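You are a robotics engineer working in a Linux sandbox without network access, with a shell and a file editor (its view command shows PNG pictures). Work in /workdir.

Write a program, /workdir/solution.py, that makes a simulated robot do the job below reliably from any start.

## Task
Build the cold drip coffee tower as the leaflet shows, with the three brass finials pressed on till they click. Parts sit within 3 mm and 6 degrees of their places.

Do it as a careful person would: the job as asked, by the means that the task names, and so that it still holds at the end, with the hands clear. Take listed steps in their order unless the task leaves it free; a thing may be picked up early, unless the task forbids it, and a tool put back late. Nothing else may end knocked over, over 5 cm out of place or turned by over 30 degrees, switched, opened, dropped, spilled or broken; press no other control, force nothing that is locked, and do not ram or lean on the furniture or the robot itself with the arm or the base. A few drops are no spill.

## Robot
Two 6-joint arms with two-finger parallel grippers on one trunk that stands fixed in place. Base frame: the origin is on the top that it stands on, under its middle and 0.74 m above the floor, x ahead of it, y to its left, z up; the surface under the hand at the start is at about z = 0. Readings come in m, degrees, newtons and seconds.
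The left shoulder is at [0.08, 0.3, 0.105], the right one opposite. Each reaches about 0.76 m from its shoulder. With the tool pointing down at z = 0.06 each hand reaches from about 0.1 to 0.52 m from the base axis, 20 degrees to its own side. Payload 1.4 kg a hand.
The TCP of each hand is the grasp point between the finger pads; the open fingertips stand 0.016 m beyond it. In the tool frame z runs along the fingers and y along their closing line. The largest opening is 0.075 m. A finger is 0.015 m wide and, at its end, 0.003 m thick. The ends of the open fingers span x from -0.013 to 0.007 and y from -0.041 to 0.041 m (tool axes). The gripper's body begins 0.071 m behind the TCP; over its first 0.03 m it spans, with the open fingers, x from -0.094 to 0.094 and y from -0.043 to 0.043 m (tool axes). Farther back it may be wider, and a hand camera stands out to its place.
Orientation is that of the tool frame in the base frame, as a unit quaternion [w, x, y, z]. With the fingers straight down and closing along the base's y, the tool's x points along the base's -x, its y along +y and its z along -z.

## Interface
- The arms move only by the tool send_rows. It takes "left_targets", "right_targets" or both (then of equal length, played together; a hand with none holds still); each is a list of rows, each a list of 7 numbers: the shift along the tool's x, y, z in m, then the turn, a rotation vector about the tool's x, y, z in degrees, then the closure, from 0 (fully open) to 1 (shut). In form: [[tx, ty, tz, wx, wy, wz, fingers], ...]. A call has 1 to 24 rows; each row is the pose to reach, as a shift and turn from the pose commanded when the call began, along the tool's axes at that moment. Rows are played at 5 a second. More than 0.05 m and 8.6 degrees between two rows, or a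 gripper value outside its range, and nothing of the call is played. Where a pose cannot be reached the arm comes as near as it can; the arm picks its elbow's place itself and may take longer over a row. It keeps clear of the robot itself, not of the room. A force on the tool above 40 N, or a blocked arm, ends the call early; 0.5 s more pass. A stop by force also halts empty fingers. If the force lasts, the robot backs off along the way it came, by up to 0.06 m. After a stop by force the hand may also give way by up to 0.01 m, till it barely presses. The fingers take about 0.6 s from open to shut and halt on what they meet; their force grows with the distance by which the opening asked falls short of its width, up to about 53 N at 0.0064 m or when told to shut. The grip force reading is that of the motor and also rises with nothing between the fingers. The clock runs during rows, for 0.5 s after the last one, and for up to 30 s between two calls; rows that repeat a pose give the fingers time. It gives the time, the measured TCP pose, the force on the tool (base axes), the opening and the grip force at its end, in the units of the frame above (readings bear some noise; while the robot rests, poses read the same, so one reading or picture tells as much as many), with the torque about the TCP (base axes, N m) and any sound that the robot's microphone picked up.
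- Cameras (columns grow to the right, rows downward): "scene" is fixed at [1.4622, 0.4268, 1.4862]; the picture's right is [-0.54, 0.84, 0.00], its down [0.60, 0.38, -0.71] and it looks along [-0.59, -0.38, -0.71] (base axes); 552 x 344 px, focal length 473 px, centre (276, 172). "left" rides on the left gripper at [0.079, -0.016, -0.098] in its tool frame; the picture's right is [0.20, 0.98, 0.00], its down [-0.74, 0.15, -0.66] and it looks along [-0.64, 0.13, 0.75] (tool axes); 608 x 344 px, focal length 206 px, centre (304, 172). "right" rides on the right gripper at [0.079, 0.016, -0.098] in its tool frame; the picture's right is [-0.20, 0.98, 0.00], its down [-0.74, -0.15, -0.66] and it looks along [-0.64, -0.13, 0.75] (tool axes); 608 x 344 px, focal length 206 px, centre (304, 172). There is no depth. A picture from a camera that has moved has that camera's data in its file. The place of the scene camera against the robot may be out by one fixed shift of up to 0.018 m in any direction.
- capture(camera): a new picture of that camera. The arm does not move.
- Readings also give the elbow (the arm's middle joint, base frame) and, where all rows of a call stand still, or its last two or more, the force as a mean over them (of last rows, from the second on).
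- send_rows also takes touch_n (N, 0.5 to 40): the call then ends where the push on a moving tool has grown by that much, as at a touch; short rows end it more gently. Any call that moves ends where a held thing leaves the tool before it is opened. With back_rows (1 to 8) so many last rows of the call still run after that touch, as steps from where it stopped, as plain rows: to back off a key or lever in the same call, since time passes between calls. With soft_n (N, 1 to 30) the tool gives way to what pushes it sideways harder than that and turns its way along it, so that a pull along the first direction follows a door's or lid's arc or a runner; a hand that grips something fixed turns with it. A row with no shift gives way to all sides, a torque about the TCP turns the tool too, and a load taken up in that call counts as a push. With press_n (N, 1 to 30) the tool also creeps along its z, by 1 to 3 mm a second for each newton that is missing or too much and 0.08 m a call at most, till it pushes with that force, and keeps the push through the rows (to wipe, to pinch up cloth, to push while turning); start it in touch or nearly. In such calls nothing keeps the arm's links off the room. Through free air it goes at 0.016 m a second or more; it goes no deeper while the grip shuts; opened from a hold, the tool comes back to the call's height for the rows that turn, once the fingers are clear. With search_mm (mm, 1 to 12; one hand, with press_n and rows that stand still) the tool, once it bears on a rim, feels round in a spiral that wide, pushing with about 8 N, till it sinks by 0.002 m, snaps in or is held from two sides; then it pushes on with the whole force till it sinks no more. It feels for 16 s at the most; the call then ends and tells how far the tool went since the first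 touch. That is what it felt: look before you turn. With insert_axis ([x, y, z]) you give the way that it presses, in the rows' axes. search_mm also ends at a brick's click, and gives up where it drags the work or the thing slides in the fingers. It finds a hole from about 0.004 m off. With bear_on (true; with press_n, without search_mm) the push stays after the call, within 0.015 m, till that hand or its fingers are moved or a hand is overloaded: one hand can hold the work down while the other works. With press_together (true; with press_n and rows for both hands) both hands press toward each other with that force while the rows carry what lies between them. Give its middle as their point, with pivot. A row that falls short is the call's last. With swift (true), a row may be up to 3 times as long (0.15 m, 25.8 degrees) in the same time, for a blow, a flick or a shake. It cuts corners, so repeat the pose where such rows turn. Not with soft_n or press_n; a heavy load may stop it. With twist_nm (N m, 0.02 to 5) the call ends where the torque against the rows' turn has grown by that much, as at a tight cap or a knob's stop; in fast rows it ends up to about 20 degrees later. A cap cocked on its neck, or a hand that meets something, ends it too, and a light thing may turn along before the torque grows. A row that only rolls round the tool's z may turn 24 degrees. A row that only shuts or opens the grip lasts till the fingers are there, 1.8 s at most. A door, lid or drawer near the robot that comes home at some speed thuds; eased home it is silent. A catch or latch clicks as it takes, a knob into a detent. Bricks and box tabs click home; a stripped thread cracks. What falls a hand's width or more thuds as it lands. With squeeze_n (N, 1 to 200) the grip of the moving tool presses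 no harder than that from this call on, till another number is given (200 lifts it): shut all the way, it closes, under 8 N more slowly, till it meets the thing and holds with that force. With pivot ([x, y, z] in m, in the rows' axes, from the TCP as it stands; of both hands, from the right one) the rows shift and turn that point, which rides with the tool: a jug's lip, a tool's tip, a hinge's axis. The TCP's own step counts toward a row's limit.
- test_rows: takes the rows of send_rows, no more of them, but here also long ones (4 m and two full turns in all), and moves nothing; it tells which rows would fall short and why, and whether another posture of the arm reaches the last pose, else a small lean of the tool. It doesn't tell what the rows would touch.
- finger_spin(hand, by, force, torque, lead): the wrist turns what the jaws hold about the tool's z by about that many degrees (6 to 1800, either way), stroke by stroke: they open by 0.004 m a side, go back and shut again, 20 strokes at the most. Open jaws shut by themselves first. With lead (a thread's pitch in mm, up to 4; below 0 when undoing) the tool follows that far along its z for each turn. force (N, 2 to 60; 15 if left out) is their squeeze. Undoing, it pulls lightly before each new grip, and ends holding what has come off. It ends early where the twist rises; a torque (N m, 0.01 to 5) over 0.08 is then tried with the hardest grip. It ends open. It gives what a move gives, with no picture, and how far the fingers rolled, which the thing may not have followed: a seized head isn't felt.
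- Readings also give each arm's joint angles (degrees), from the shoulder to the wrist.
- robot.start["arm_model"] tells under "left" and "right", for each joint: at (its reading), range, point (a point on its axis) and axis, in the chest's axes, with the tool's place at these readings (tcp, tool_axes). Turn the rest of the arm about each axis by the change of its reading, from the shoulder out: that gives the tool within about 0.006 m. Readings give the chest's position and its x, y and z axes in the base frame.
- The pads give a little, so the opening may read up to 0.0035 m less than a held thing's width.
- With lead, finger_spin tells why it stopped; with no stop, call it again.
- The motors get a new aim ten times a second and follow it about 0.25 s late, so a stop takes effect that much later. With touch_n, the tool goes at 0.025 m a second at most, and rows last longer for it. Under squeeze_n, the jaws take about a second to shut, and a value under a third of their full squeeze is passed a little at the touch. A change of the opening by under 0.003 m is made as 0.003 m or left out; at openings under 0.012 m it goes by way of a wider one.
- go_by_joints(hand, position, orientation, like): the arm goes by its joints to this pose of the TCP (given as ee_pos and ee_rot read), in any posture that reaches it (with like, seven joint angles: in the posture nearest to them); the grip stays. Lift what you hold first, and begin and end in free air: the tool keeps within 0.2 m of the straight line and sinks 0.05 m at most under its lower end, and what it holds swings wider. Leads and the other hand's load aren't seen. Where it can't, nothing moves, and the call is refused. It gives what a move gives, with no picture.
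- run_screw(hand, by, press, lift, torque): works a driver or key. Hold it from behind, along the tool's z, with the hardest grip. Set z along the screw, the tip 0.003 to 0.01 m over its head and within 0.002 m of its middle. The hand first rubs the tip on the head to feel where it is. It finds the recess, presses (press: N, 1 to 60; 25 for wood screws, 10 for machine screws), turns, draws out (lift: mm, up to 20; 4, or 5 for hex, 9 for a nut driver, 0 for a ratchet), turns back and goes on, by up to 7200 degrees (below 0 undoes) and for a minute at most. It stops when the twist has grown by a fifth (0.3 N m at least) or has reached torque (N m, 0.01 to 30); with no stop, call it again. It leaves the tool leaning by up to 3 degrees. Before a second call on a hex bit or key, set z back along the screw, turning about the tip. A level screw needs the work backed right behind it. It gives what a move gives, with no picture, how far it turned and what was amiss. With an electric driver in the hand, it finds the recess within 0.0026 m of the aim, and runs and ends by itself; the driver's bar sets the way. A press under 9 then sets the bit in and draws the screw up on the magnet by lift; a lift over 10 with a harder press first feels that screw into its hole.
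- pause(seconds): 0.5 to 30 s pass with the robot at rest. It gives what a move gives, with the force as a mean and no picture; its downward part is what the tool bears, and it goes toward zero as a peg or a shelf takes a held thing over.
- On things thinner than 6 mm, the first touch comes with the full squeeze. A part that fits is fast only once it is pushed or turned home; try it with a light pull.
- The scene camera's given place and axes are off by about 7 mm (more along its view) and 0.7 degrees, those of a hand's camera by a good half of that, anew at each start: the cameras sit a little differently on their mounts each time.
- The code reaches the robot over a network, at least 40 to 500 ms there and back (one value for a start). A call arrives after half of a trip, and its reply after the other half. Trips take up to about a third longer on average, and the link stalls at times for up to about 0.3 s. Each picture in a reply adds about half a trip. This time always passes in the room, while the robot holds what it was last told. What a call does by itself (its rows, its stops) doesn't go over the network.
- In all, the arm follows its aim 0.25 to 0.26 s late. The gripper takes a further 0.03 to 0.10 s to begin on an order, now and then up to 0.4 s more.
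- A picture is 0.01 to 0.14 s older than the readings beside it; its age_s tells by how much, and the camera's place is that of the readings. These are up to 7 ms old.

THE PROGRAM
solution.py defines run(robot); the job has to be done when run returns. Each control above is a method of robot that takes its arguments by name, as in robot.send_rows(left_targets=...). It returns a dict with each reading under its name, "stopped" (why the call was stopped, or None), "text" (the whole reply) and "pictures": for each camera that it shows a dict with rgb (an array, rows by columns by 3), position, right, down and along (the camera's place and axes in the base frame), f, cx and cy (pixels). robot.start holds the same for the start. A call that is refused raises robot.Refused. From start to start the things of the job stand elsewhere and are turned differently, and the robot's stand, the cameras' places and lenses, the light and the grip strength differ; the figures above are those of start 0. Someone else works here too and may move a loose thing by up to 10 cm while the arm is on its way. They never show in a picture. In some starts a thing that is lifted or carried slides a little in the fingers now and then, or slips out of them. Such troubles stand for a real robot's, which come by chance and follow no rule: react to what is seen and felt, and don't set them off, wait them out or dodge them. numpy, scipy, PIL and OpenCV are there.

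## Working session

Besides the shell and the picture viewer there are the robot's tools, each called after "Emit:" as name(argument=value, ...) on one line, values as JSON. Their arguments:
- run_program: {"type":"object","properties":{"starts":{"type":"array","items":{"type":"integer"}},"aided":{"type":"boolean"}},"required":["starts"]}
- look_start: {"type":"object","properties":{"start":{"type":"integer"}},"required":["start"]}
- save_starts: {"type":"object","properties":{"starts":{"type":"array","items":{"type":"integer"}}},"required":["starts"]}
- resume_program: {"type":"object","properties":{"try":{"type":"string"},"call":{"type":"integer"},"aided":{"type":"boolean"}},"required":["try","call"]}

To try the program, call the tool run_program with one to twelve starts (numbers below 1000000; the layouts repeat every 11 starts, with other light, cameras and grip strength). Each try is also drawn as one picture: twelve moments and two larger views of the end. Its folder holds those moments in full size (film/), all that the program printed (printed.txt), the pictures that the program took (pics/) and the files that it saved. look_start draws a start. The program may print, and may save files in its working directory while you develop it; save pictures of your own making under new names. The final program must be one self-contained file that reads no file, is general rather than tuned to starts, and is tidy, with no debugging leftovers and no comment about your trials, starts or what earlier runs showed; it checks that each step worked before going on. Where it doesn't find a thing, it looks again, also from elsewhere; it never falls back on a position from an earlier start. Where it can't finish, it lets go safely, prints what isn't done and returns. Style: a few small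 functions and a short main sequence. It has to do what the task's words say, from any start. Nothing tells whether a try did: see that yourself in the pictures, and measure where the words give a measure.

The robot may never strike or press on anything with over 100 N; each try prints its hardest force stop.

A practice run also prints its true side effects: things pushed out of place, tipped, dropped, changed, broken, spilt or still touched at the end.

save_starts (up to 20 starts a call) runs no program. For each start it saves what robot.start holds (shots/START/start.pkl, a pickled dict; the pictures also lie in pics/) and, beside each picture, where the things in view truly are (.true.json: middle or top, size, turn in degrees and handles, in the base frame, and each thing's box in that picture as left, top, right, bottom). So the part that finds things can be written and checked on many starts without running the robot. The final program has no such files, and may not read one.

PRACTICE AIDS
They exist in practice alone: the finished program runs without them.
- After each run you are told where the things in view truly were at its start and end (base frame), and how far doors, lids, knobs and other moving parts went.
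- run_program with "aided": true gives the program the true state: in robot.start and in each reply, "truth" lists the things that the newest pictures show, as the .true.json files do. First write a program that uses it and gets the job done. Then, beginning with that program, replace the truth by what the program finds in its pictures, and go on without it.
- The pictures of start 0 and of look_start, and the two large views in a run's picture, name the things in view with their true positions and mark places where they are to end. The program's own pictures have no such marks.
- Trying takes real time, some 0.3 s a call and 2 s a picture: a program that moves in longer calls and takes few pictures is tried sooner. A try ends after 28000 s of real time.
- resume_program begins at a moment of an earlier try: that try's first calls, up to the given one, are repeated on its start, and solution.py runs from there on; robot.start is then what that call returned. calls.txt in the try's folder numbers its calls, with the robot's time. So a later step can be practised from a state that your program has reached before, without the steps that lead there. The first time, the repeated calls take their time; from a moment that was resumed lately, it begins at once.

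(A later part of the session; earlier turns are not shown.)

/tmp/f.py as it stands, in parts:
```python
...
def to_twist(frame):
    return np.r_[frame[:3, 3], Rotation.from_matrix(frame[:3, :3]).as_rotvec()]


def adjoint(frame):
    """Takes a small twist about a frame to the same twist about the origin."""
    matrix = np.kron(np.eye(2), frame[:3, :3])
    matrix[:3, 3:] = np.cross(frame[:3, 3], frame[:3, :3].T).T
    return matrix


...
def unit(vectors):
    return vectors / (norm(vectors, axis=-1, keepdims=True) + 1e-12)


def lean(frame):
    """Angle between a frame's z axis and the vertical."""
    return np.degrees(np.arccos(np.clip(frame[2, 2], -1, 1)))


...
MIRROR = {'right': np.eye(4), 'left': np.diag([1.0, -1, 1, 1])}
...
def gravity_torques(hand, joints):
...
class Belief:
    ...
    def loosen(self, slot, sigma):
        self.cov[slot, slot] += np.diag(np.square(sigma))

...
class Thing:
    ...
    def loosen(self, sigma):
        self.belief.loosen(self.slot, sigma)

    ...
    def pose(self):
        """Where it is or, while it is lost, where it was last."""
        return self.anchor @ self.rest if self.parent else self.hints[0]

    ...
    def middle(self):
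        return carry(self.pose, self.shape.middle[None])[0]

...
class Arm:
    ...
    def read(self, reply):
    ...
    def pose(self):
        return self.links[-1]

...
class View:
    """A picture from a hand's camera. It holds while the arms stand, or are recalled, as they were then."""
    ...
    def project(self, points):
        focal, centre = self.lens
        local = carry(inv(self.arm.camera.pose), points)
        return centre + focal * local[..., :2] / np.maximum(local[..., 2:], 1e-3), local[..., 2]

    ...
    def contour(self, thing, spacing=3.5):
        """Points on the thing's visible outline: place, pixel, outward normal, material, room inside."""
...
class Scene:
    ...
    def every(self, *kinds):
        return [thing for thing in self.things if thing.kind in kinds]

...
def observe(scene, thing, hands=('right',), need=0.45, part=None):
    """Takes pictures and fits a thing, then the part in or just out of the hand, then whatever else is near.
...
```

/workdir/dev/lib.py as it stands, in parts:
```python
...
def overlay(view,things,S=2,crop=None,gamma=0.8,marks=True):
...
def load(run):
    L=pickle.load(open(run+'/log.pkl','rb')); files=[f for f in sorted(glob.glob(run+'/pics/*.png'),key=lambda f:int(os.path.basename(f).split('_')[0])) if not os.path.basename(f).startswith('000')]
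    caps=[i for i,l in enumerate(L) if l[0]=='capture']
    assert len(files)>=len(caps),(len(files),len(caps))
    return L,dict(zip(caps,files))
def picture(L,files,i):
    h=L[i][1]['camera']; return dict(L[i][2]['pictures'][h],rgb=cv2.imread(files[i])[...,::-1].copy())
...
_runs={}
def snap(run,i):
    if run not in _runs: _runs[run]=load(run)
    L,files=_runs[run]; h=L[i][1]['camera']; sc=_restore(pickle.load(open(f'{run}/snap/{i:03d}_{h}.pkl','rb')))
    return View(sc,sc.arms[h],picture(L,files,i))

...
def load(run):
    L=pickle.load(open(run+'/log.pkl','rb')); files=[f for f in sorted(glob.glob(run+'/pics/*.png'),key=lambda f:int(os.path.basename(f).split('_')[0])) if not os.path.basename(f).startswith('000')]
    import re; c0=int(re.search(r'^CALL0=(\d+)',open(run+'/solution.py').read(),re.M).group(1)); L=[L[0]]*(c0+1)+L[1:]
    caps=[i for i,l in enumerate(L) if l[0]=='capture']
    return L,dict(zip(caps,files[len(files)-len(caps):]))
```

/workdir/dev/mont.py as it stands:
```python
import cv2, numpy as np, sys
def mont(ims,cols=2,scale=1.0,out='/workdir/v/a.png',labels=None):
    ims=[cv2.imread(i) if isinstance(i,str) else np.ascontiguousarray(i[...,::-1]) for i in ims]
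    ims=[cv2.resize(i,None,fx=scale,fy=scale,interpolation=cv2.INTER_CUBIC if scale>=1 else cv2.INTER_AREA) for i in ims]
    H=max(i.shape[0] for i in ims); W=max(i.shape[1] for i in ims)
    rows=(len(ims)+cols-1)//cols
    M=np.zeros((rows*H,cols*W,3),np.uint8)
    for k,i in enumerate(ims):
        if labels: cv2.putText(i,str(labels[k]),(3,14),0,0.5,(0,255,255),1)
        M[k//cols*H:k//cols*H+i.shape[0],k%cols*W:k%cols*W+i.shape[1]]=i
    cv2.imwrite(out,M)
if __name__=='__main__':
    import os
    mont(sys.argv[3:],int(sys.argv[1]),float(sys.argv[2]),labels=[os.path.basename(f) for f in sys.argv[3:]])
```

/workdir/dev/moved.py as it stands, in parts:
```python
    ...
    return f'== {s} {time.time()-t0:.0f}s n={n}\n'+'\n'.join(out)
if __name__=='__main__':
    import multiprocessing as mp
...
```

View /workdir/runs/035_start56/film.png

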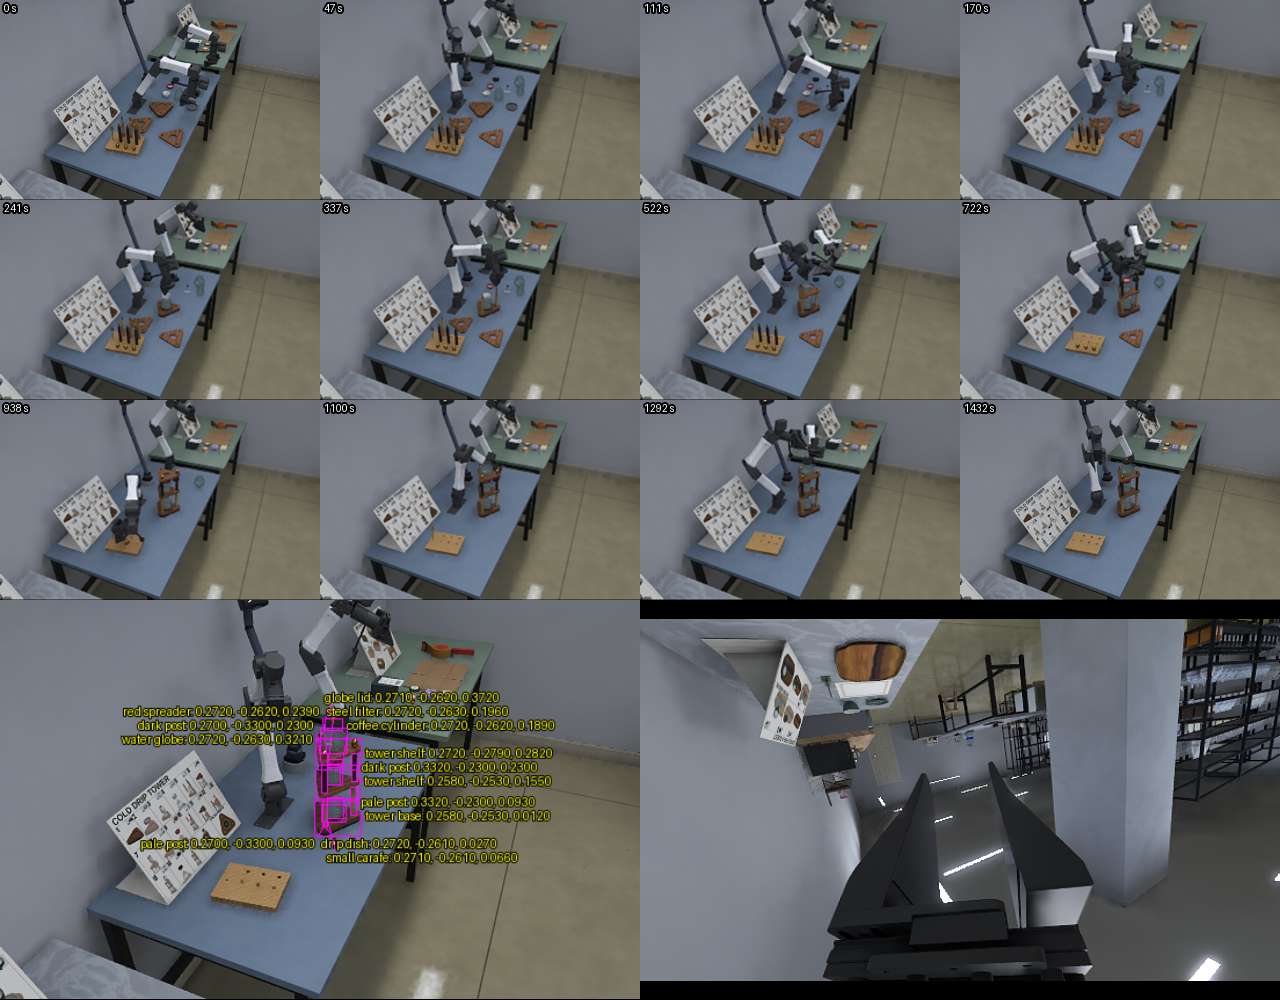

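```bash
cd /workdir; grep -n "STEP needle" -A80 runs/035_start56/say.txt | tail -n +24 | cut -c1-170 | grep -v "slide?"; python3 - <<'EOF'
exec(open('/workdir/dev/lib.py').read())
L=pickle.load(open('runs/035_start56/log.pkl','rb'))
for i in range(740,749):
    n,kw,r=L[i]
    if n!='send_rows': continue
    k=[x for x in kw if 'targets' in x][0]
    print(i,k,len(kw[k]),np.round(kw[k][-1],4),'\n   ',r['right_ee_pos'],r['right_joint angles'],r['right_ft_force'],r['right_ft_torque'],r['right_opening'])
print(L[744][2]['text'][:600])
EOF
```

```text
294-[809 1274s 1144r] near [ nan 0.57 0.88 0.77] [  6.5  -1.8 107.1] 1.0 sd [1.1 1.3 0.6] lag [-2.5 -0.7  0.5 -1.9 -2.5 -1.1]
296-[813 1284s 1152r] near2 [ nan 0.68 0.74 0.81] [  3.1   0.3 106.1] 2.7 sd [0.7 0.9 0.6] lag [-2.7  0.1 -1.7 -0.5 -2.7 -0.7]
297-[816 1288s 1157r] down [ nan 0.53 0.56 0.49] [ 0.3 -3.3 91. ] 2.0 sd [1.3 1.7 1. ] lag [-2.1 -0.2 -0.6 -2.4 -1.5 -2.4]
298-[819 1292s 1166r] down [0.58 0.62 0.63 0.32] [ 2.  -0.2 62.6] 0.7 sd [1.5 0.9 0.5] lag [-1.3 -0.3 -0.7 -0.5 -0.7 -0.8]
299-[822 1296s 1176r] down [0.22 0.42 0.63 0.34] [ 0.2 -1.3 32.8] 0.5 sd [1.6 2.1 1.5] lag [-1.3  0.  -1.   0.4 -0.7 -0.2]
300-[825 1300s 1187r] down [0.13 0.34 0.44 0.28] [-17.2   2.7  16.9] 7.2 sd [1.9 2.5 1.9] lag [-1.8  0.1  1.   4.7 -1.1 -1. ]
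301-[833 1310s 1201r] near [ nan 0.57 0.71 0.66] [ -1.9  -3.2 103.5] 2.4 sd [1.  1.3 0.6] lag [-1.9  0.  -1.6  0.3 -1.4 -0.3]
302-[837 1320s 1209r] near2 [ nan 0.66 0.98 0.81] [  0.3  -4.4 103.3] 2.7 sd [0.7 0.8 0.6] lag [-2.1 -0.4 -0.5 -1.3 -1.5 -1. ]
303-[842 1324s 1212r] near [ nan 0.53 0.91 0.81] [ -0.4  -2.3 103.8] 1.8 sd [0.8 1.  0.6] lag [-1.7 -0.9  0.2 -2.7 -1.4 -1.9]
304-[846 1334s 1220r] near2 [ nan 0.49 0.84 0.68] [  2.1  -3.1 107. ] 0.2 sd [0.7 0.8 0.4] lag [-1.8 -0.5  0.1 -2.1 -1.5 -1.3]
305-[851 1338s 1224r] near [ nan 0.61 0.84 0.64] [  0.1  -4.7 107.6] 0.5 sd [0.8 1.  0.6] lag [-2.  -0.7  0.2 -2.1 -1.5 -1.2]
306-[855 1347s 1231r] near2 [ nan 0.59 0.95 0.88] [  2.5  -2.5 107.6] 0.6 sd [0.5 0.6 0.5] lag [-2.  -0.6  0.  -2.1 -1.5 -1.2]
307-[858 1350s 1236r] down [ nan 0.52 0.85 0.61] [ 5.7  0.3 91.8] 1.7 sd [1.2 1.3 0.9] lag [-1.9 -0.6  0.2 -1.7 -1.7 -2.2]
308-[861 1354s 1245r] down [ nan 0.61 0.5  0.5 ] [-1.8  7.3 79.6] 7.1 sd [1.4 1.5 0.9] lag [-1.6  0.8  0.7  5.1 -2.8 -0.2]
310-[869 1361s 1255r] near [ nan 0.62 0.98 0.81] [ -1.9  -7.  108.3] 6.4 sd [1.3 1.3 0.7] lag [-3.2  0.4 -1.5 -0.6 -3.1 -0.3]
311-[873 1371s 1262r] near2 [ nan 0.52 0.98 0.58] [ -3.9  -7.7 108. ] 6.2 sd [0.6 1.1 0.6] lag [-3.1  0.4 -2.1  0.2 -3.  -0.2]
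312-[878 1375s 1266r] near [ nan 0.51 0.88 0.64] [  1.3  -1.8 108.3] 0.8 sd [0.9 1.8 0.7] lag [-2.  -0.1 -1.  -0.8 -1.9 -0.9]
313-[882 1384s 1272r] near2 [ nan 0.49 0.91 0.9 ] [  2.4  -0.3 108.8] 0.8 sd [0.5 0.6 0.4] lag [-2.  -0.1 -1.  -0.8 -1.9 -0.9]
314-[887 1388s 1276r] near [ nan 0.56 0.86 0.76] [  0.2  -0.7 107.1] 0.8 sd [0.8 0.9 0.5] lag [-2.3 -1.4  0.4 -3.  -2.2 -2.6]
315-[891 1398s 1283r] near2 [ nan 0.58 0.91 0.64] [  6.6  -3.8 108.3] 1.2 sd [0.5 0.9 0.4] lag [-2.2 -0.  -0.9 -1.9 -2.3 -1.1]
316-[894 1402s 1288r] down [ nan 0.68 0.09 0.27] [ 1.2  2.6 93.3] 0.6 sd [1.6 2.5 1.3] lag [-1.9 -0.1 -1.7  0.6 -2.7  0.6]
317-[897 1406s 1296r] down [0.41 0.56 0.86 0.39] [-3.8 -2.7 61.3] 2.0 sd [1.1 2.  1.2] lag [-1.9 -1.1  0.3 -2.3 -1.6 -2.4]
318-[900 1410s 1306r] down [0.2  0.44 0.51 0.3 ] [ 2.9 -1.5 29.5] 0.5 sd [1.6 2.3 1.7] lag [-1.6 -0.6 -0.2 -1.6 -0.6 -2.1]
319-[903 1414s 1314r] down [0.27 0.25 0.35 0.46] [ 5.9 -1.9 -2.5] 0.5 sd [1.3 2.3 1.9] lag [-1.3 -0.1 -0.9 -0.6 -0.3 -0.5]
320-[907 1419s 1319r] after [0.31 0.01 0.88 0.74] [-0.   0.3 -1.6] 0.5 sd [1.2 2.3 0.4] lag [-1.7 -1.3  1.1 -3.7 -1.5 -3.2]
740 right_targets 2 [ 0.0135  0.0026 -0.002  -0.0039  0.1969 -0.0522  0.4933] 
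    [0.0697, -0.6918, 0.165] [-92.8, -13.7, 0.0, 157.1, -55.4, 78.9, -3.9] [0.4, 3.1, 1.2] [0.11, -0.02, -0.02] 0.0378
741 right_targets 2 [ 0.  0.  0. -0.  0. -0.  1.] 
    [0.0703, -0.692, 0.1647] [-92.7, -13.7, 0.0, 157.1, -55.4, 78.9, -3.9] [0.5, 0.5, 0.3] [0.02, 0.0, 0.03] 0.0187
742 right_targets 1 [ 0.0002 -0.0018 -0.0038 -0.0739 -1.4174  0.7783  1.    ] 
    [0.0682, -0.6889, 0.1647] [-93.3, -13.3, 0.0, 158.6, -58.7, 78.7, -3.1] [1.8, -2.0, -0.5] [-0.07, 0.04, -0.01] 0.0187
743 right_targets 1 [-0.      0.0009 -0.0003 -0.5034 -0.0744  0.1444  1.    ] 
    [0.0683, -0.6889, 0.1646] [-93.3, -13.2, 0.0, 158.6, -58.8, 78.4, -3.0] [1.2, -0.2, -0.2] [0.0, 0.04, 0.01] 0.0187
744 right_targets 9 [-0.039  -0.0019  0.0019  0.0176 -0.392  -0.0774  1.    ] 
    [0.0698, -0.6869, 0.1912] [-93.4, -20.3, 0.0, 153.8, -45.4, 77.7, -3.0] [-0.7, -0.5, 0.1] [-0.01, 0.03, 0.0] 0.0187
745 right_targets 5 [-0.0202 -0.0009  0.     -0.0001 -0.0011  0.0054  1.    ] 
    [0.0703, -0.6852, 0.2068] [-93.4, -23.4, 0.0, 151.1, -39.1, 77.8, -3.0] [0.2, 0.8, -2.6] [-0.08, 0.03, 0.01] 0.0187
746 left_targets 1 [-0.0001 -0.0003 -0.0003  0.0112 -0.1072  0.0276  0.84  ] 
    [0.0698, -0.6852, 0.2068] [-93.5, -23.4, 0.0, 151.1, -39.1, 77.7, -3.0] [0.5, -0.6, -2.1] [-0.06, 0.04, 0.0] 0.0187
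747 right_targets 24 [ -0.3593   0.3093  -0.3483 -60.2154   8.1922  23.8182   1.    ] 
    [0.3391, -0.2786, 0.5361] [30.6, -20.5, 0.0, 66.8, 39.7, 142.0, 15.8] [-0.5, 0.4, -2.4] [0.01, -0.01, -0.02] 0.0187
748 right_targets 9 [  0.0061  -0.0036  -0.1103 -17.532   11.366  -14.8913   1.    ] 
    [0.2374, -0.2368, 0.5226] [76.2, -15.3, 0.0, 39.6, 87.0, 166.3, 24.5] [-0.4, 1.0, 1.7] [-0.02, -0.02, 0.01] 0.0187
time_s: 1164.0
left_ee_pos: [0.2564, 0.3741, 0.417]
left_ee_rot: [0.497, -0.164, 0.848, 0.088]
left_ft_force: [0.4, -0.7, 0.0]
left_ft_torque: [0.01, 0.02, -0.03]
left_opening: 0.0122
left_grip_force: 0.0
left_joint angles: [-20.9, -24.1, 0.0, 63.7, 79.8, 90.0, 0.9]
left_elbow: [-0.022, 0.269, 0.346]
right_ee_pos: [0.0698, -0.6869, 0.1912]
right_ee_rot: [0.531, 0.437, 0.542, -0.483]
right_ft_force: [-0.7, -0.5, 0.1]
right_ft_torque: [-0.01, 0.03, 0.0]
right_opening: 0.0187
right_grip_force: 52.6
right_joint angles: [-93.4, -20.3, 0.0, 153.8, -45.4, 77.7, -3.0]
right_elbow: [0.0639, -0.229, 0.3
```

```bash
cd /workdir; export OMP_NUM_THREADS=1; for r in 53 54 55 57 58 59 60; do grep "STEP needle" -A14 runs/035_start$r/say.txt | grep "choose\|rise\|near\|hover" | cut -c1-140 | sed "s/^/$r /"; done; python3 - <<'EOF'
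exec(open('/workdir/dev/lib.py').read())
run='runs/035_start56'; L,files=load(run); ims=[]
for i in [i for i in sorted(files) if 745<i<783][:12]:
    v=snap(run,i); sc=v.scene; n=sc.every('needle')[0]; px,_=v.project(n.middle[None]); x,y=px[0]
    x=np.clip(x,90,518); y=np.clip(y,110,234)
    im=overlay(v,[n,sc.every('lid')[0]],S=2,crop=(x-90,y-110,x+90,y+110)); cv2.putText(im,f'{i} {v.arm.hand}',(4,22),0,0.8,(255,255,0),2); ims.append(im)
mont(ims,4,1)
EOF
```

```text
53 [739 1289s 1095r] choose needle [80.      1.1967  0.6356] [ 0.1241 -0.7137  0.0041] 1
53 [749 1305s 1103r] rise 26.1 1.3 [-0.9, 1.0, -1.8]
53 [757 1322s 1114r] hover [ nan 0.8  1.   0.77] [  1.9  -0.3 120.5] 0.4 sd [0.5 2.4 1.4] lag [ 1.3  0.   0.  -0.6  1.5  0.1]
53 [762 1326s 1117r] near [ nan 0.77 0.95 0.68] [ -0.7   0.2 108.2] 0.2 sd [0.4 2.2 1.1] lag [ 1.1  0.1 -0.2 -0.5  1.4  0. ]
53 [766 1336s 1124r] near2 [ nan 0.82 0.93 0.89] [ -1.2   1.3 106.7] 0.5 sd [0.5 0.7 0.5] lag [ 1.1  0.1 -0.2 -0.5  1.3  0. ]
53 [769 1338s 1126r] near [ nan 0.83 0.98 0.91] [  0.3  -0.5 108.2] 0.5 sd [0.7 0.9 0.5] lag [ 0.3  0.1 -0.3 -0.5  0.5  0.4]
53 [773 1348s 1133r] near2 [ nan 0.8  0.88 0.83] [  0.9  -1.2 109.1] 0.3 sd [0.3 0.6 0.4] lag [ 0.3  0.1 -0.2 -0.5  0.5  0.4]
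53 [778 1352s 1136r] near [ nan 0.81 0.92 0.77] [ -0.3   0.2 105.6] 0.3 sd [0.5 1.2 0.6] lag [-0.1  0.7 -0.8 -0.5 -0.1 -0.2]
53 [782 1362s 1142r] near2 [ nan 0.76 1.   0.76] [ -0.2   0.7 105. ] 0.5 sd [0.5 0.7 0.4] lag [-0.1  0.7 -0.9 -0.5 -0.  -0.2]
54 [699 1127s 995r] choose needle [80.      1.1969  0.6613] [ 0.151  -0.6986  0.0041] 2
54 [710 1144s 1004r] rise 26.2 1.4 [0.0, 0.0, -1.2]
54 [717 1160s 1014r] hover [ nan 0.71 0.82 0.73] [  1.4   1.5 116.9] 0.6 sd [1.4 2.  0.6] lag [-0.9  0.3 -0.8 -0.2 -0.9 -0. ]
54 [722 1164s 1018r] near [ nan 0.71 0.79 0.62] [ -1.6   0.5 109.2] 0.3 sd [1.3 2.  0.4] lag [-0.2 -0.2 -0.3 -0.8 -0.  -0.2]
54 [726 1174s 1024r] near2 [ nan 0.72 0.92 0.61] [ -2.4  -0.6 110.9] 0.4 sd [0.6 0.6 0.5] lag [-0.3 -0.2 -0.3 -0.8 -0.2  0. ]
54 [729 1176s 1027r] near [ nan 0.7  0.92 0.67] [ -0.4   0.9 107.5] 0.1 sd [0.8 0.7 0.5] lag [-0.4 -0.1 -0.3 -0.8 -0.3  0. ]
54 [734 1180s 1033r] near [ nan 0.71 0.89 0.6 ] [ -1.7  -1.7 109.3] 0.2 sd [1.  0.9 0.6] lag [-0.6 -0.4  0.4 -1.2 -0.6  0.1]
54 [738 1191s 1040r] near2 [ nan 0.71 0.85 0.8 ] [  0.2  -0.3 108.3] 0.1 sd [0.5 0.8 0.5] lag [-0.6 -0.3  0.2 -1.2 -0.6  0.1]
55 [722 1281s 1108r] choose needle [80.      1.192   0.6231] [ 0.1942 -0.635   0.0036] 2
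55 [732 1298s 1117r] rise 31.0 0.9 [1.9, -1.7, 1.2]
55 [739 1314s 1128r] hover [ nan 0.82 0.86 0.74] [  0.3  -2.2 107.4] 1.7 sd [0.3 3.  0.5] lag [ 0.9  0.9 -1.3 -0.   0.3  0.2]
55 [744 1319s 1132r] near [ nan 0.83 0.93 0.75] [  1.8  -2.2 108.2] 1.8 sd [0.3 2.3 0.5] lag [ 0.5 -0.6  1.5 -2.2  0.2  0.6]
55 [747 1325s 1136r] near2 [ nan 0.79 0.9  0.8 ] [  2.5  -1.5 108.5] 2.1 sd [0.9 0.6 0.4] lag [ 0.4 -0.4  0.9 -1.6  0.2  0.4]
55 [752 1329s 1140r] near [ nan 0.77 0.92 0.92] [  1.4  -1.1 107.9] 3.1 sd [1.3 0.8 0.4] lag [ 1.4  1.3 -2.2  0.1  1.1  0.2]
55 [755 1335s 1145r] near2 [ nan 0.79 0.79 0.71] [  2.1  -0.8 108. ] 3.3 sd [0.2 1.  0.4] lag [ 1.4  1.3 -2.2  0.1  1.1  0.3]
55 [760 1339s 1148r] near [ nan 0.8  0.82 0.76] [ -2.3   1.  107.3] 3.5 sd [0.2 1.6 0.7] lag [ 0.9  1.5 -3.   0.7  0.7  0.1]
55 [763 1345s 1153r] near2 [ nan 0.79 0.91 0.82] [ -1.6   1.5 108. ] 3.7 sd [0.7 0.5 0.4] lag [ 1.   1.4 -2.6  0.7  0.7  0.1]
57 [703 1268s 1077r] choose needle [80.      1.1853  0.6772] [ 0.1038 -0.6989  0.0039] 2
57 [716 1288s 1087r] rise 26.5 1.6 [0.2, 0.2, -1.1]
57 [724 1305s 1100r] hover [ nan 0.83 0.97 0.97] [  2.8   2.  116.2] 1.2 sd [0.5 3.  1.2] lag [ 0.2 -0.  -0.4 -0.5  0.3  0. ]
57 [729 1309s 1103r] near [ nan 0.82 0.97 0.94] [  0.1   0.1 108. ] 0.1 sd [0.5 2.8 1.2] lag [ 0.   0.1 -0.6 -0.4  0.   0. ]
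57 [732 1315s 1108r] near2 [ nan 0.77 0.87 0.8 ] [ -1.    1.9 108.6] 0.3 sd [1.1 1.6 0.5] lag [ 0.2  0.1 -0.6 -0.4  0.3  0. ]
57 [737 1320s 1111r] near [ nan 0.75 0.87 0.78] [ -0.7  -0.8 106.7] 0.2 sd [0.9 1.3 0.4] lag [-0.3 -0.2  0.3 -1.2 -0.3 -0. ]
57 [741 1331s 1121r] near2 [ nan 0.68 0.64 0.83] [ -0.2  -2.5 106.6] 0.2 sd [0.5 0.6 0.4] lag [-0.3 -0.2  0.3 -1.2 -0.2  0.1]
57 [745 1335s 1124r] near [ nan 0.77 0.51 0.87] [  0.3   0.2 108.7] 0.5 sd [1.  1.1 0.8] lag [ 0.2  0.1 -0.5 -0.3  0.3 -0. ]
57 [749 1346s 1131r] near2 [ nan 0.72 1.   0.83] [ -0.4   0.4 107.8] 0.3 sd [0.5 0.6 0.4] lag [ 0.1  0.1 -0.6 -0.3  0.3 -0.1]
58 [758 1147s 1042r] choose needle [80.      1.1965  0.6425] [ 0.214  -0.658   0.0039] 2
58 [768 1164s 1050r] rise 27.5 1.2 [1.2, -0.4, -1.4]
58 [775 1179s 1061r] hover [ nan 0.83 1.   0.82] [ -3.1  -1.7 120.6] 1.7 sd [1.1 2.  0.8] lag [ 0.1 -0.1  0.  -0.6  0.2 -0.1]
58 [780 1182s 1064r] near [ nan 0.84 1.   0.8 ] [ -1.8  -1.1 111.3] 0.9 sd [1.  1.8 0.7] lag [ 0.   0.1 -0.5 -0.5 -0.1 -0.1]
58 [784 1190s 1074r] near2 [ nan 0.84 0.89 0.81] [ -1.9   0.3 111.4] 0.8 sd [0.5 0.9 0.6] lag [-0.2 -0.  -0.5 -0.5 -0.2 -0.2]
58 [789 1194s 1077r] near [ nan 0.77 0.86 0.83] [  0.1   0.3 110.2] 0.5 sd [0.8 1.3 0.6] lag [ 0.3 -0.3  0.  -1.1  0.2 -0.2]
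58 [793 1202s 1084r] near2 [ nan 0.78 0.86 0.59] [ -0.1   1.1 109.4] 0.4 sd [0.4 0.5 0.4] lag [ 0.3 -0.3  0.  -1.1  0.2 -0.2]
58 [796 1204s 1087r] near [ nan 0.74 0.88 0.63] [  0.6   0.5 106.9] 0.1 sd [0.8 0.9 0.5] lag [ 0.1  0.  -0.6 -0.6 -0.1 -0.3]
58 [800 1215s 1095r] near2 [ nan 0.74 0.88 0.72] [ -1.    0.4 108.4] 0.5 sd [0.4 0.5 0.4] lag [ 0.1  0.1 -0.5 -0.6 -0.1 -0.3]
59 [708 1106s 991r] choose needle [80.      1.1973  0.6154] [ 0.1087 -0.7092  0.0039] 1
59 [718 1121s 998r] rise 30.0 2.0 [-0.5, -1.0, -1.8]
59 [726 1137s 1008r] hover [ nan 0.77 0.94 1.  ] [  0.5  -2.4 116.2] 0.9 sd [1.2 3.6 0.8] lag [ 0.8 -0.5  0.3 -0.7  0.9  0.1]
59 [730 1140s 1011r] near [ nan 0.73 0.91 1.  ] [  0.9  -0.4 107.7] 0.1 sd [1.2 3.5 1. ] lag [-0.7  0.4 -1.2  0.1 -1.   0. ]
59 [734 1147s 1016r] near2 [ nan 0.7  0.85 0.8 ] [ -0.6   0.6 108.2] 0.2 sd [0.6 1.  0.5] lag [-0.8  0.4 -1.2  0.1 -1.   0. ]
60 [770 1180s 1041r] choose needle [80.      1.1851  0.6394] [ 0.0325 -0.6552  0.0036] 2
60 [780 1195s 1048r] rise 28.8 0.8 [0.3, -0.7, -2.2]
60 [788 1212s 1064r] hover [ nan 0.77 0.9  0.83] [ -2.2   1.3 115.9] 1.1 sd [1.5 1.9 0.6] lag [-1.   0.4 -1.6  0.4 -1.2 -0.1]
60 [793 1216s 1068r] near [ nan 0.8  0.87 0.76] [ -0.1  -0.3 106.1] 1.1 sd [1.5 2.1 0.6] lag [-0.8 -0.7  0.8 -1.7 -0.7 -0.2]
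60 [797 1225s 1074r] near2 [ nan 0.76 0.83 0.88] [ -0.6  -0.  106.8] 0.1 sd [0.3 0.7 0.4] lag [-0.8 -0.7  0.8 -1.7 -0.7 -0.2]
```

View /workdir/v/a.png

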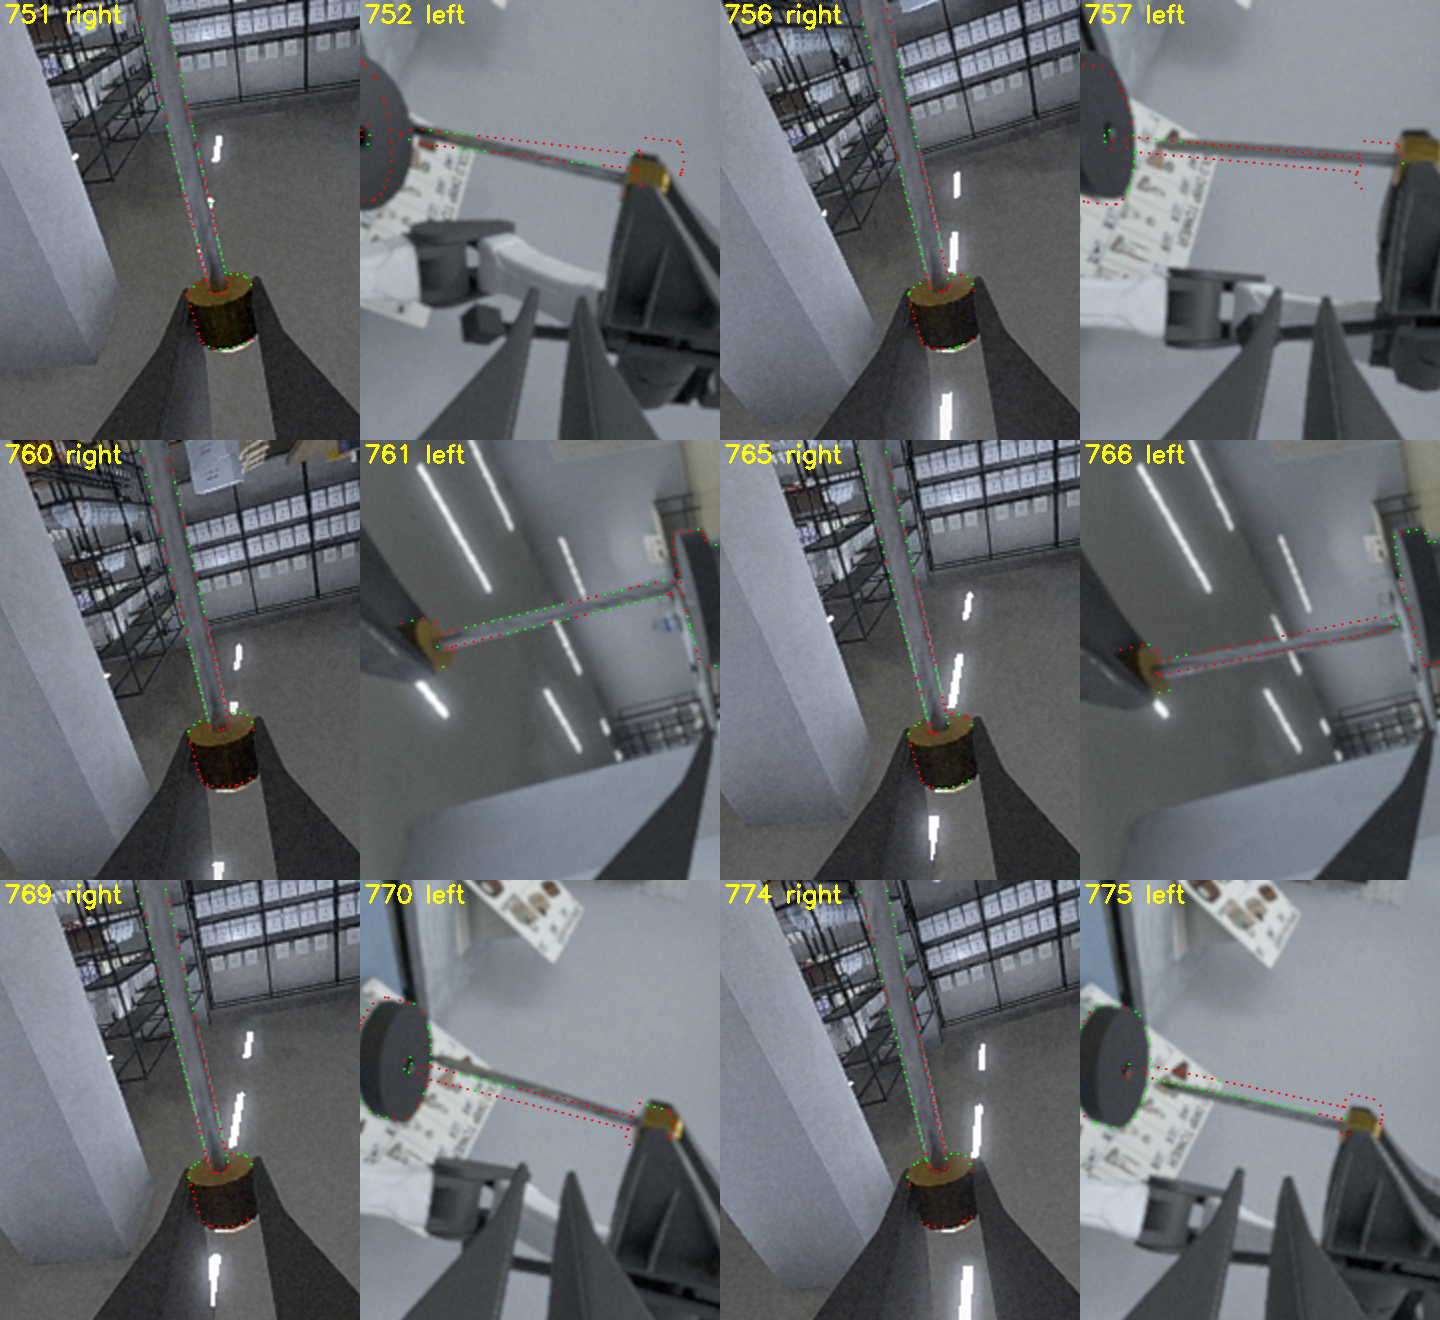

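```bash
cd /workdir; export OMP_NUM_THREADS=1 OPENBLAS_NUM_THREADS=1; cat > dev/reobs.py <<'EOF'
"""python3 dev/reobs.py run call holderkind partkind [n]: replays the two-camera observe whose left picture is at call"""
exec(open('/workdir/dev/lib.py').read())
def say(*a): print(*a)
def replay(run,c,hk,pk,verbose=True):
    global look
    L,files=_runs.setdefault(run,load(run)); v=snap(run,c); sc=v.scene
    vs={'left':v,'right':View(sc,sc.arms['right'],picture(L,files,c-1))}
    look=lambda scene,arm: vs[arm.hand]
    fit=View.fit; log=[]
    def f(self,thing,need=0.45):
        before=self.project(thing.pose[None,:3,3])[0][0]; n=len(self.contour(thing)[0]); s=fit(self,thing,need)
        if n>=5: log.append(f'{self.arm.hand[0]}:{thing.kind}({n}) {s:.2f}{"+" if s>=need else "-"}{norm(self.project(thing.pose[None,:3,3])[0][0]-before):.0f}px')
        return s
    View.fit=f
    part=sc.arms['right'].load or sc.every(pk)[0]; holder=[t for t in sc.every(hk) if t.built][-1]
    try: observe(sc,holder,MIRROR,part=part)
    finally: View.fit=fit
    print(' '.join(log),'|',((inv(holder.pose)@part.pose)[:3,3]*1000).round(1),round(lean(part.pose),1))
    return vs
if __name__=='__main__':
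    run,c='runs/'+sys.argv[1],int(sys.argv[2])
    v=snap(run,c); ims=[overlay(v,v.scene.things,S=1.5)]
    for k in range(int(sys.argv[5]) if len(sys.argv)>5 else 1): vs=replay(run,c,sys.argv[3],sys.argv[4])
    mont(ims+[overlay(vs['left'],vs['left'].scene.things,S=1.5)],2,1)
EOF
python3 dev/reobs.py 035_start56 752 lid needle 5
```

```text
r:fingers(130) 0.79+0px l:fingers(92) 0.86+0px l:shelf(61) 0.30-0px l:lid(52) 0.36-0px l:fingers(27) 0.23-0px r:needle(91) 0.62+11px l:needle(75) 0.81+7px r:needle(91) 0.62+14px l:needle(75) 0.81+8px r:needle(88) 0.61+38px l:needle(74) 0.84+1px r:needle(97) 0.67+14px l:needle(75) 0.81+20px r:needle(86) 0.53+48px l:needle(76) 0.82+16px r:needle(102) 0.69+42px l:needle(71) 0.42+28px r:needle(85) 0.40+27px l:needle(75) 0.31+50px r:needle(107) 0.57+67px l:needle(73) 0.29-0px r:needle(91) 0.62+11px l:needle(75) 0.81+6px l:shelf(5) 0.50-0px l:globe(39) 0.47-0px l:dark post(15) 0.81+7px l:finial(15) 1.00+7px l:finial(14) 0.00-0px | [ 8.9  2.9 31. ] 6.4
r:fingers(130) 0.79+0px l:fingers(92) 0.86+0px l:shelf(61) 0.32-0px l:lid(52) 0.42-0px l:fingers(27) 0.26-0px r:needle(91) 0.60+10px l:needle(75) 0.81+6px r:needle(91) 0.62+15px l:needle(75) 0.81+9px r:needle(88) 0.59+38px l:needle(74) 0.83+2px r:needle(97) 0.63+14px l:needle(75) 0.79+19px r:needle(86) 0.53+48px l:needle(76) 0.83+16px r:needle(102) 0.64+41px l:needle(71) 0.22-0px r:needle(85) 0.47+49px l:needle(77) 0.87+36px r:needle(107) 0.54+61px l:needle(71) 0.29-0px r:needle(91) 0.63+11px l:needle(75) 0.82+7px l:shelf(5) 0.50-0px l:globe(38) 0.46-0px l:dark post(14) 0.87+8px l:finial(15) 1.00+6px l:finial(14) 0.00-0px | [ 5.4  5.5 30.2] 6.4
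r:fingers(130) 0.79+0px l:fingers(92) 0.86+0px l:shelf(61) 0.30-0px l:lid(52) 0.38-0px l:fingers(27) 0.28-0px r:needle(91) 0.60+11px l:needle(75) 0.81+7px r:needle(91) 0.63+13px l:needle(75) 0.85+7px r:needle(88) 0.63+38px l:needle(74) 0.84+1px r:needle(97) 0.66+14px l:needle(75) 0.79+19px r:needle(86) 0.52+47px l:needle(76) 0.82+17px r:needle(102) 0.63+40px l:needle(71) 0.22-0px r:needle(85) 0.47+48px l:needle(77) 0.84+37px r:needle(107) 0.58+64px l:needle(73) 0.29-0px r:needle(91) 0.63+11px l:needle(75) 0.84+6px l:shelf(5) 0.50-0px l:globe(37) 0.38-0px l:dark post(15) 0.80+7px l:finial(15) 1.00+7px l:finial(14) 0.00-0px | [ 8.6  3.2 30.8] 6.4
r:fingers(130) 0.79+0px l:fingers(92) 0.86+0px l:shelf(61) 0.30-0px l:lid(52) 0.38-0px l:fingers(27) 0.27-0px r:needle(91) 0.63+11px l:needle(75) 0.81+6px r:needle(91) 0.61+14px l:needle(75) 0.80+9px r:needle(88) 0.62+38px l:needle(74) 0.83+1px r:needle(97) 0.67+14px l:needle(75) 0.79+21px r:needle(86) 0.53+44px l:needle(75) 0.81+19px r:needle(102) 0.63+40px l:needle(71) 0.20-0px r:needle(85) 0.47+48px l:needle(77) 0.87+36px r:needle(107) 0.55+65px l:needle(73) 0.27-0px r:needle(91) 0.62+11px l:needle(75) 0.81+6px l:shelf(5) 0.50-0px l:globe(39) 0.47-0px l:dark post(15) 0.81+7px l:finial(15) 1.00+7px l:finial(14) 0.00-0px | [ 9.6  2.5 30.9] 6.4
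r:fingers(130) 0.79+0px l:fingers(92) 0.86+0px l:shelf(61) 0.32-0px l:lid(52) 0.38-0px l:fingers(27) 0.44-0px r:needle(91) 0.62+10px l:needle(75) 0.81+8px r:needle(91) 0.65+13px l:needle(75) 0.82+7px r:needle(88) 0.61+38px l:needle(74) 0.82+1px r:needle(97) 0.63+13px l:needle(75) 0.79+19px r:needle(86) 0.49+46px l:needle(76) 0.82+17px r:needle(102) 0.60+41px l:needle(71) 0.22-0px r:needle(85) 0.50+48px l:needle(77) 0.84+37px r:needle(107) 0.56+65px l:needle(73) 0.29-0px r:needle(91) 0.63+11px l:needle(75) 0.79+6px l:shelf(5) 0.50-0px l:globe(38) 0.53-0px l:dark post(15) 0.81+7px l:finial(15) 1.00+7px l:finial(14) 0.07-0px | [ 8.7  3.  30.9] 6.4
```

View /workdir/v/a.png

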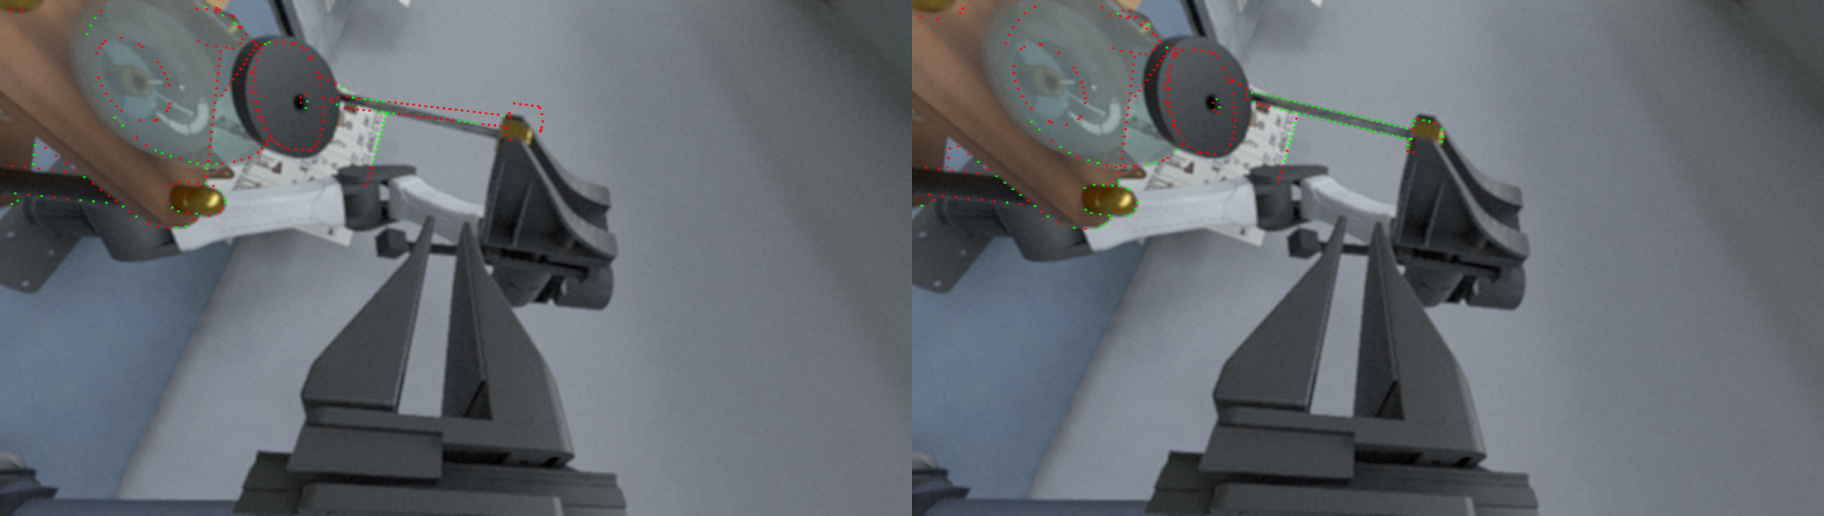

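```bash
cd /workdir; export OMP_NUM_THREADS=1 OPENBLAS_NUM_THREADS=1; python3 - <<'EOF'
exec(open('/workdir/dev/lib.py').read())
run='runs/035_start56'; L,files=load(run)
for i in [i for i in sorted(files) if 690<i<790 and L[i][1]['camera']=='left']:
    v=snap(run,i); a=v.arm; J=adjoint(inv(a.camera.pose))@a.camera.jacobian
    print(i,a.joints,'g',gravity_torques('left',a.joints).round(2),'err',(a.true_joints-a.joints).round(1),'sd',(1000*np.sqrt(np.diag(J@v.belief.cov@J.T))).round(1),'lens',v.belief.mean[a.lens].round(3))
for t in (0,2,4,8,16):
    v=snap(run,752); sc=v.scene; v.fit(v.arm.fingers); c0=v.arm.camera.pose; j0=v.arm.true_joints; v.arm.loosen(t)
    s=[v.fit(th,0.5) for th in ([x for x in sc.every('shelf') if x.built=='upper shelf'][0],sc.every('lid')[0],sc.every('globe')[0],sc.arms['right'].fingers)]
    print(t,np.round(s,2),(to_twist(inv(c0)@v.arm.camera.pose)*1000).round(0),(v.arm.true_joints-j0).round(1))
EOF
```

```text
694 [43.4 30.1 62.2 32.1 33.1 90.9] g [ 0.   10.77  6.42  1.2   0.26 -0.03] err [ 0.4  0.1  0.7 -1.3 -0.5 -1.1] sd [1.8 2.6 1.8 5.8 4.2 5.2] lens [ 0.    -0.388  0.059]
711 [ 67.2  23.   24.2  73.9  80.9 -99. ] g [0.   7.79 4.4  1.47 0.03 0.03] err [ 0.4 -0.1  0.6 -1.4 -0.5 -1.2] sd [ 3.9  4.6  5.  11.9 13.3 14.4] lens [ 0.    -0.367  0.077]
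716 [ 67.2  23.   24.2  73.9  80.9 -99. ] g [0.   7.79 4.4  1.47 0.03 0.03] err [ 0.5  0.1  0.7 -2.  -0.8 -0.6] sd [1.9 2.7 2.4 6.9 6.3 4.6] lens [ 0.    -0.4    0.061]
721 [ 67.2  23.   24.2  73.9  80.9 -99. ] g [0.   7.79 4.4  1.47 0.03 0.03] err [ 0.5 -0.   1.1 -1.8 -0.6 -1.1] sd [1.8 2.6 2.4 6.4 5.2 4.3] lens [-0.    -0.457  0.07 ]
724 [ 67.2  23.   24.1  73.9  80.9 -99. ] g [0.   7.79 4.4  1.47 0.03 0.03] err [ 0.4 -0.   1.1 -1.7 -0.6 -1.2] sd [1.7 2.6 2.4 6.2 5.1 4.3] lens [-0.    -0.472  0.077]
727 [ 67.2  23.   24.1  73.9  80.9 -99. ] g [0.   7.79 4.4  1.47 0.03 0.03] err [ 0.4 -0.   1.1 -1.7 -0.6 -1.2] sd [1.7 2.6 2.4 6.1 5.  4.2] lens [-0.    -0.479  0.085]
731 [ 67.2  23.   24.1  73.9  80.9 -99. ] g [0.   7.79 4.4  1.47 0.03 0.03] err [ 0.4 -0.   1.1 -1.6 -0.6 -1.2] sd [1.7 2.6 2.3 6.1 5.  4.2] lens [-0.    -0.484  0.091]
752 [ 48.8  14.   61.7  19.1  28.7 -98. ] g [0.   8.26 6.17 1.47 0.04 0.03] err [ 0.3  0.   1.2 -1.7 -0.6 -1.3] sd [ 5.7  4.5  5.1 12.5  9.2 17.5] lens [-0.    -0.491  0.089]
757 [ 48.9  14.   61.7  19.1  28.7 -98. ] g [0.   8.26 6.17 1.47 0.04 0.03] err [ 0.1  0.   0.9 -1.5 -0.3 -0.8] sd [1.8 3.2 3.4 9.5 6.3 5.3] lens [-0.    -0.492  0.089]
761 [50.1 13.  66.8 26.7 59.4 65. ] g [ 0.    8.37  6.42  1.56  0.08 -0.03] err [ 0.5  0.3  1.2 -1.9 -0.7 -1.2] sd [ 2.8  3.2  3.5 11.5 13.   9.4] lens [-0.    -0.487  0.084]
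766 [50.1 13.  66.8 26.7 59.5 65. ] g [ 0.    8.37  6.42  1.56  0.08 -0.03] err [ 0.4 -0.   1.3 -1.6 -0.9 -1.4] sd [1.3 2.6 2.4 7.3 4.9 4.6] lens [-0.    -0.452  0.104]
770 [  50.    27.3   30.9   49.6   37.1 -102.8] g [0.   9.17 5.19 1.47 0.12 0.03] err [ 0.5  0.1  1.1 -1.6 -0.7 -1.4] sd [ 4.4  4.6  3.7 11.3  7.9 15.1] lens [-0.    -0.425  0.14 ]
775 [  50.    27.3   30.9   49.6   37.1 -102.8] g [0.   9.17 5.19 1.47 0.12 0.03] err [ 0.6  0.3  1.4 -1.8 -1.1 -1.7] sd [1.4 2.8 2.7 7.7 4.9 4.5] lens [-0.    -0.447  0.136]
779 [52.3 12.  68.1 29.6 65.1 65.9] g [ 0.    8.23  6.43  1.56  0.08 -0.03] err [ 0.5  0.1  1.5 -1.8 -0.8 -1.4] sd [ 3.4  3.4  3.8 11.6 14.2  9.4] lens [-0.    -0.455  0.143]
782 [52.3 12.  68.1 29.7 65.1 65.9] g [ 0.    8.23  6.43  1.56  0.08 -0.03] err [ 0.3 -0.3  1.6 -1.5 -1.1 -1. ] sd [1.3 2.5 2.4 6.8 4.7 4.6] lens [-0.    -0.399  0.151]
0 [0.32 0.38 0.3  0.27] [-0. -0.  0.  0.  0.  0.] [0. 0. 0. 0. 0. 0.]
2 [0.31 0.39 0.49 0.31] [-0. -0.  0.  0.  0.  0.] [0. 0. 0. 0. 0. 0.]
4 [0.31 0.39 0.7  0.  ] [ -6. -10.  10. -13.  -0. -12.] [ 0.5  0.4  0.3 -0.1 -0.3 -0. ]
8 [0.26 0.41 0.7  0.47] [ -6. -10.  10. -11.   2. -15.] [ 0.4  0.4  0.3 -0.1 -0.3  0.2]
16 [0.29 0.41 0.51 0.73] [  4.  -9.  -9.   4.  40. -50.] [-0.2 -0.1 -1.1  1.7  0.1  2.9]
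```

```bash
cd /workdir; export OMP_NUM_THREADS=1 OPENBLAS_NUM_THREADS=1; python3 - <<'EOF'
exec(open('/workdir/dev/lib.py').read())
run='runs/035_start56'; L,files=load(run); ims=[]
for dz in (0,0.007,0.014,0.021):
    v=snap(run,752); sc=v.scene; v.fit(v.arm.fingers); c0=v.arm.camera.pose
    lid=sc.every('lid')[0]
    sc.belief.mean[v.arm.stand][:3]+=dz*unit(lid.middle-c0[:3,3]); v.arm.loosen(2)
    s=[v.fit(th,0.5) for th in (lid,[x for x in sc.every('shelf') if x.built=='upper shelf'][0],sc.every('globe')[0],sc.arms['right'].fingers,*sc.every('finial'))]
    print(dz,np.round(s,2),(to_twist(inv(c0)@v.arm.camera.pose)*1000).round(0), 'dist',norm(lid.middle-c0[:3,3]))
    if dz in (0.014,0.021): ims.append(overlay(v,sc.things+[sc.arms['right'].fingers],S=1.5))
for i in (731,757,761): v=snap(run,i); ims.append(overlay(v,v.scene.things+[v.scene.arms['right'].fingers],S=1.5)); print(i,v.scene.every('lid')[0].pose[:3,3],v.scene.every('base')[0].pose[:3,3],v.picture.get('age_s'))
mont(ims,2,1)
EOF
```

```text
0 [0.39 0.3  0.59 0.48 1.    nan 0.  ] [ -2.  -6.   4. -14.  -4.  -4.] dist 0.21905705352726465
0.007 [0.39 0.31 0.7  0.   0.75  nan 0.  ] [ -5.  -8.   9. -21.  -6.  -1.] dist 0.21906492369826563
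0.014 [0.33 0.29 0.7  0.   0.62  nan 0.  ] [ -6.  -7.  10. -16.  -5.   3.] dist 0.2194506369352484
0.021 [0.34 0.32 0.67 0.07 0.61  nan 0.1 ] [ -6.  -6.  11. -12.  -5.   7.] dist 0.21985436863205363
731 [ 0.274  -0.2645  0.3627] [ 0.2725 -0.2663 -0.    ] 0.097
757 [ 0.2739 -0.2639  0.3628] [ 0.2723 -0.2665 -0.0001] 0.128
761 [ 0.2754 -0.2638  0.3629] [ 0.2726 -0.2663 -0.    ] 0.127
```

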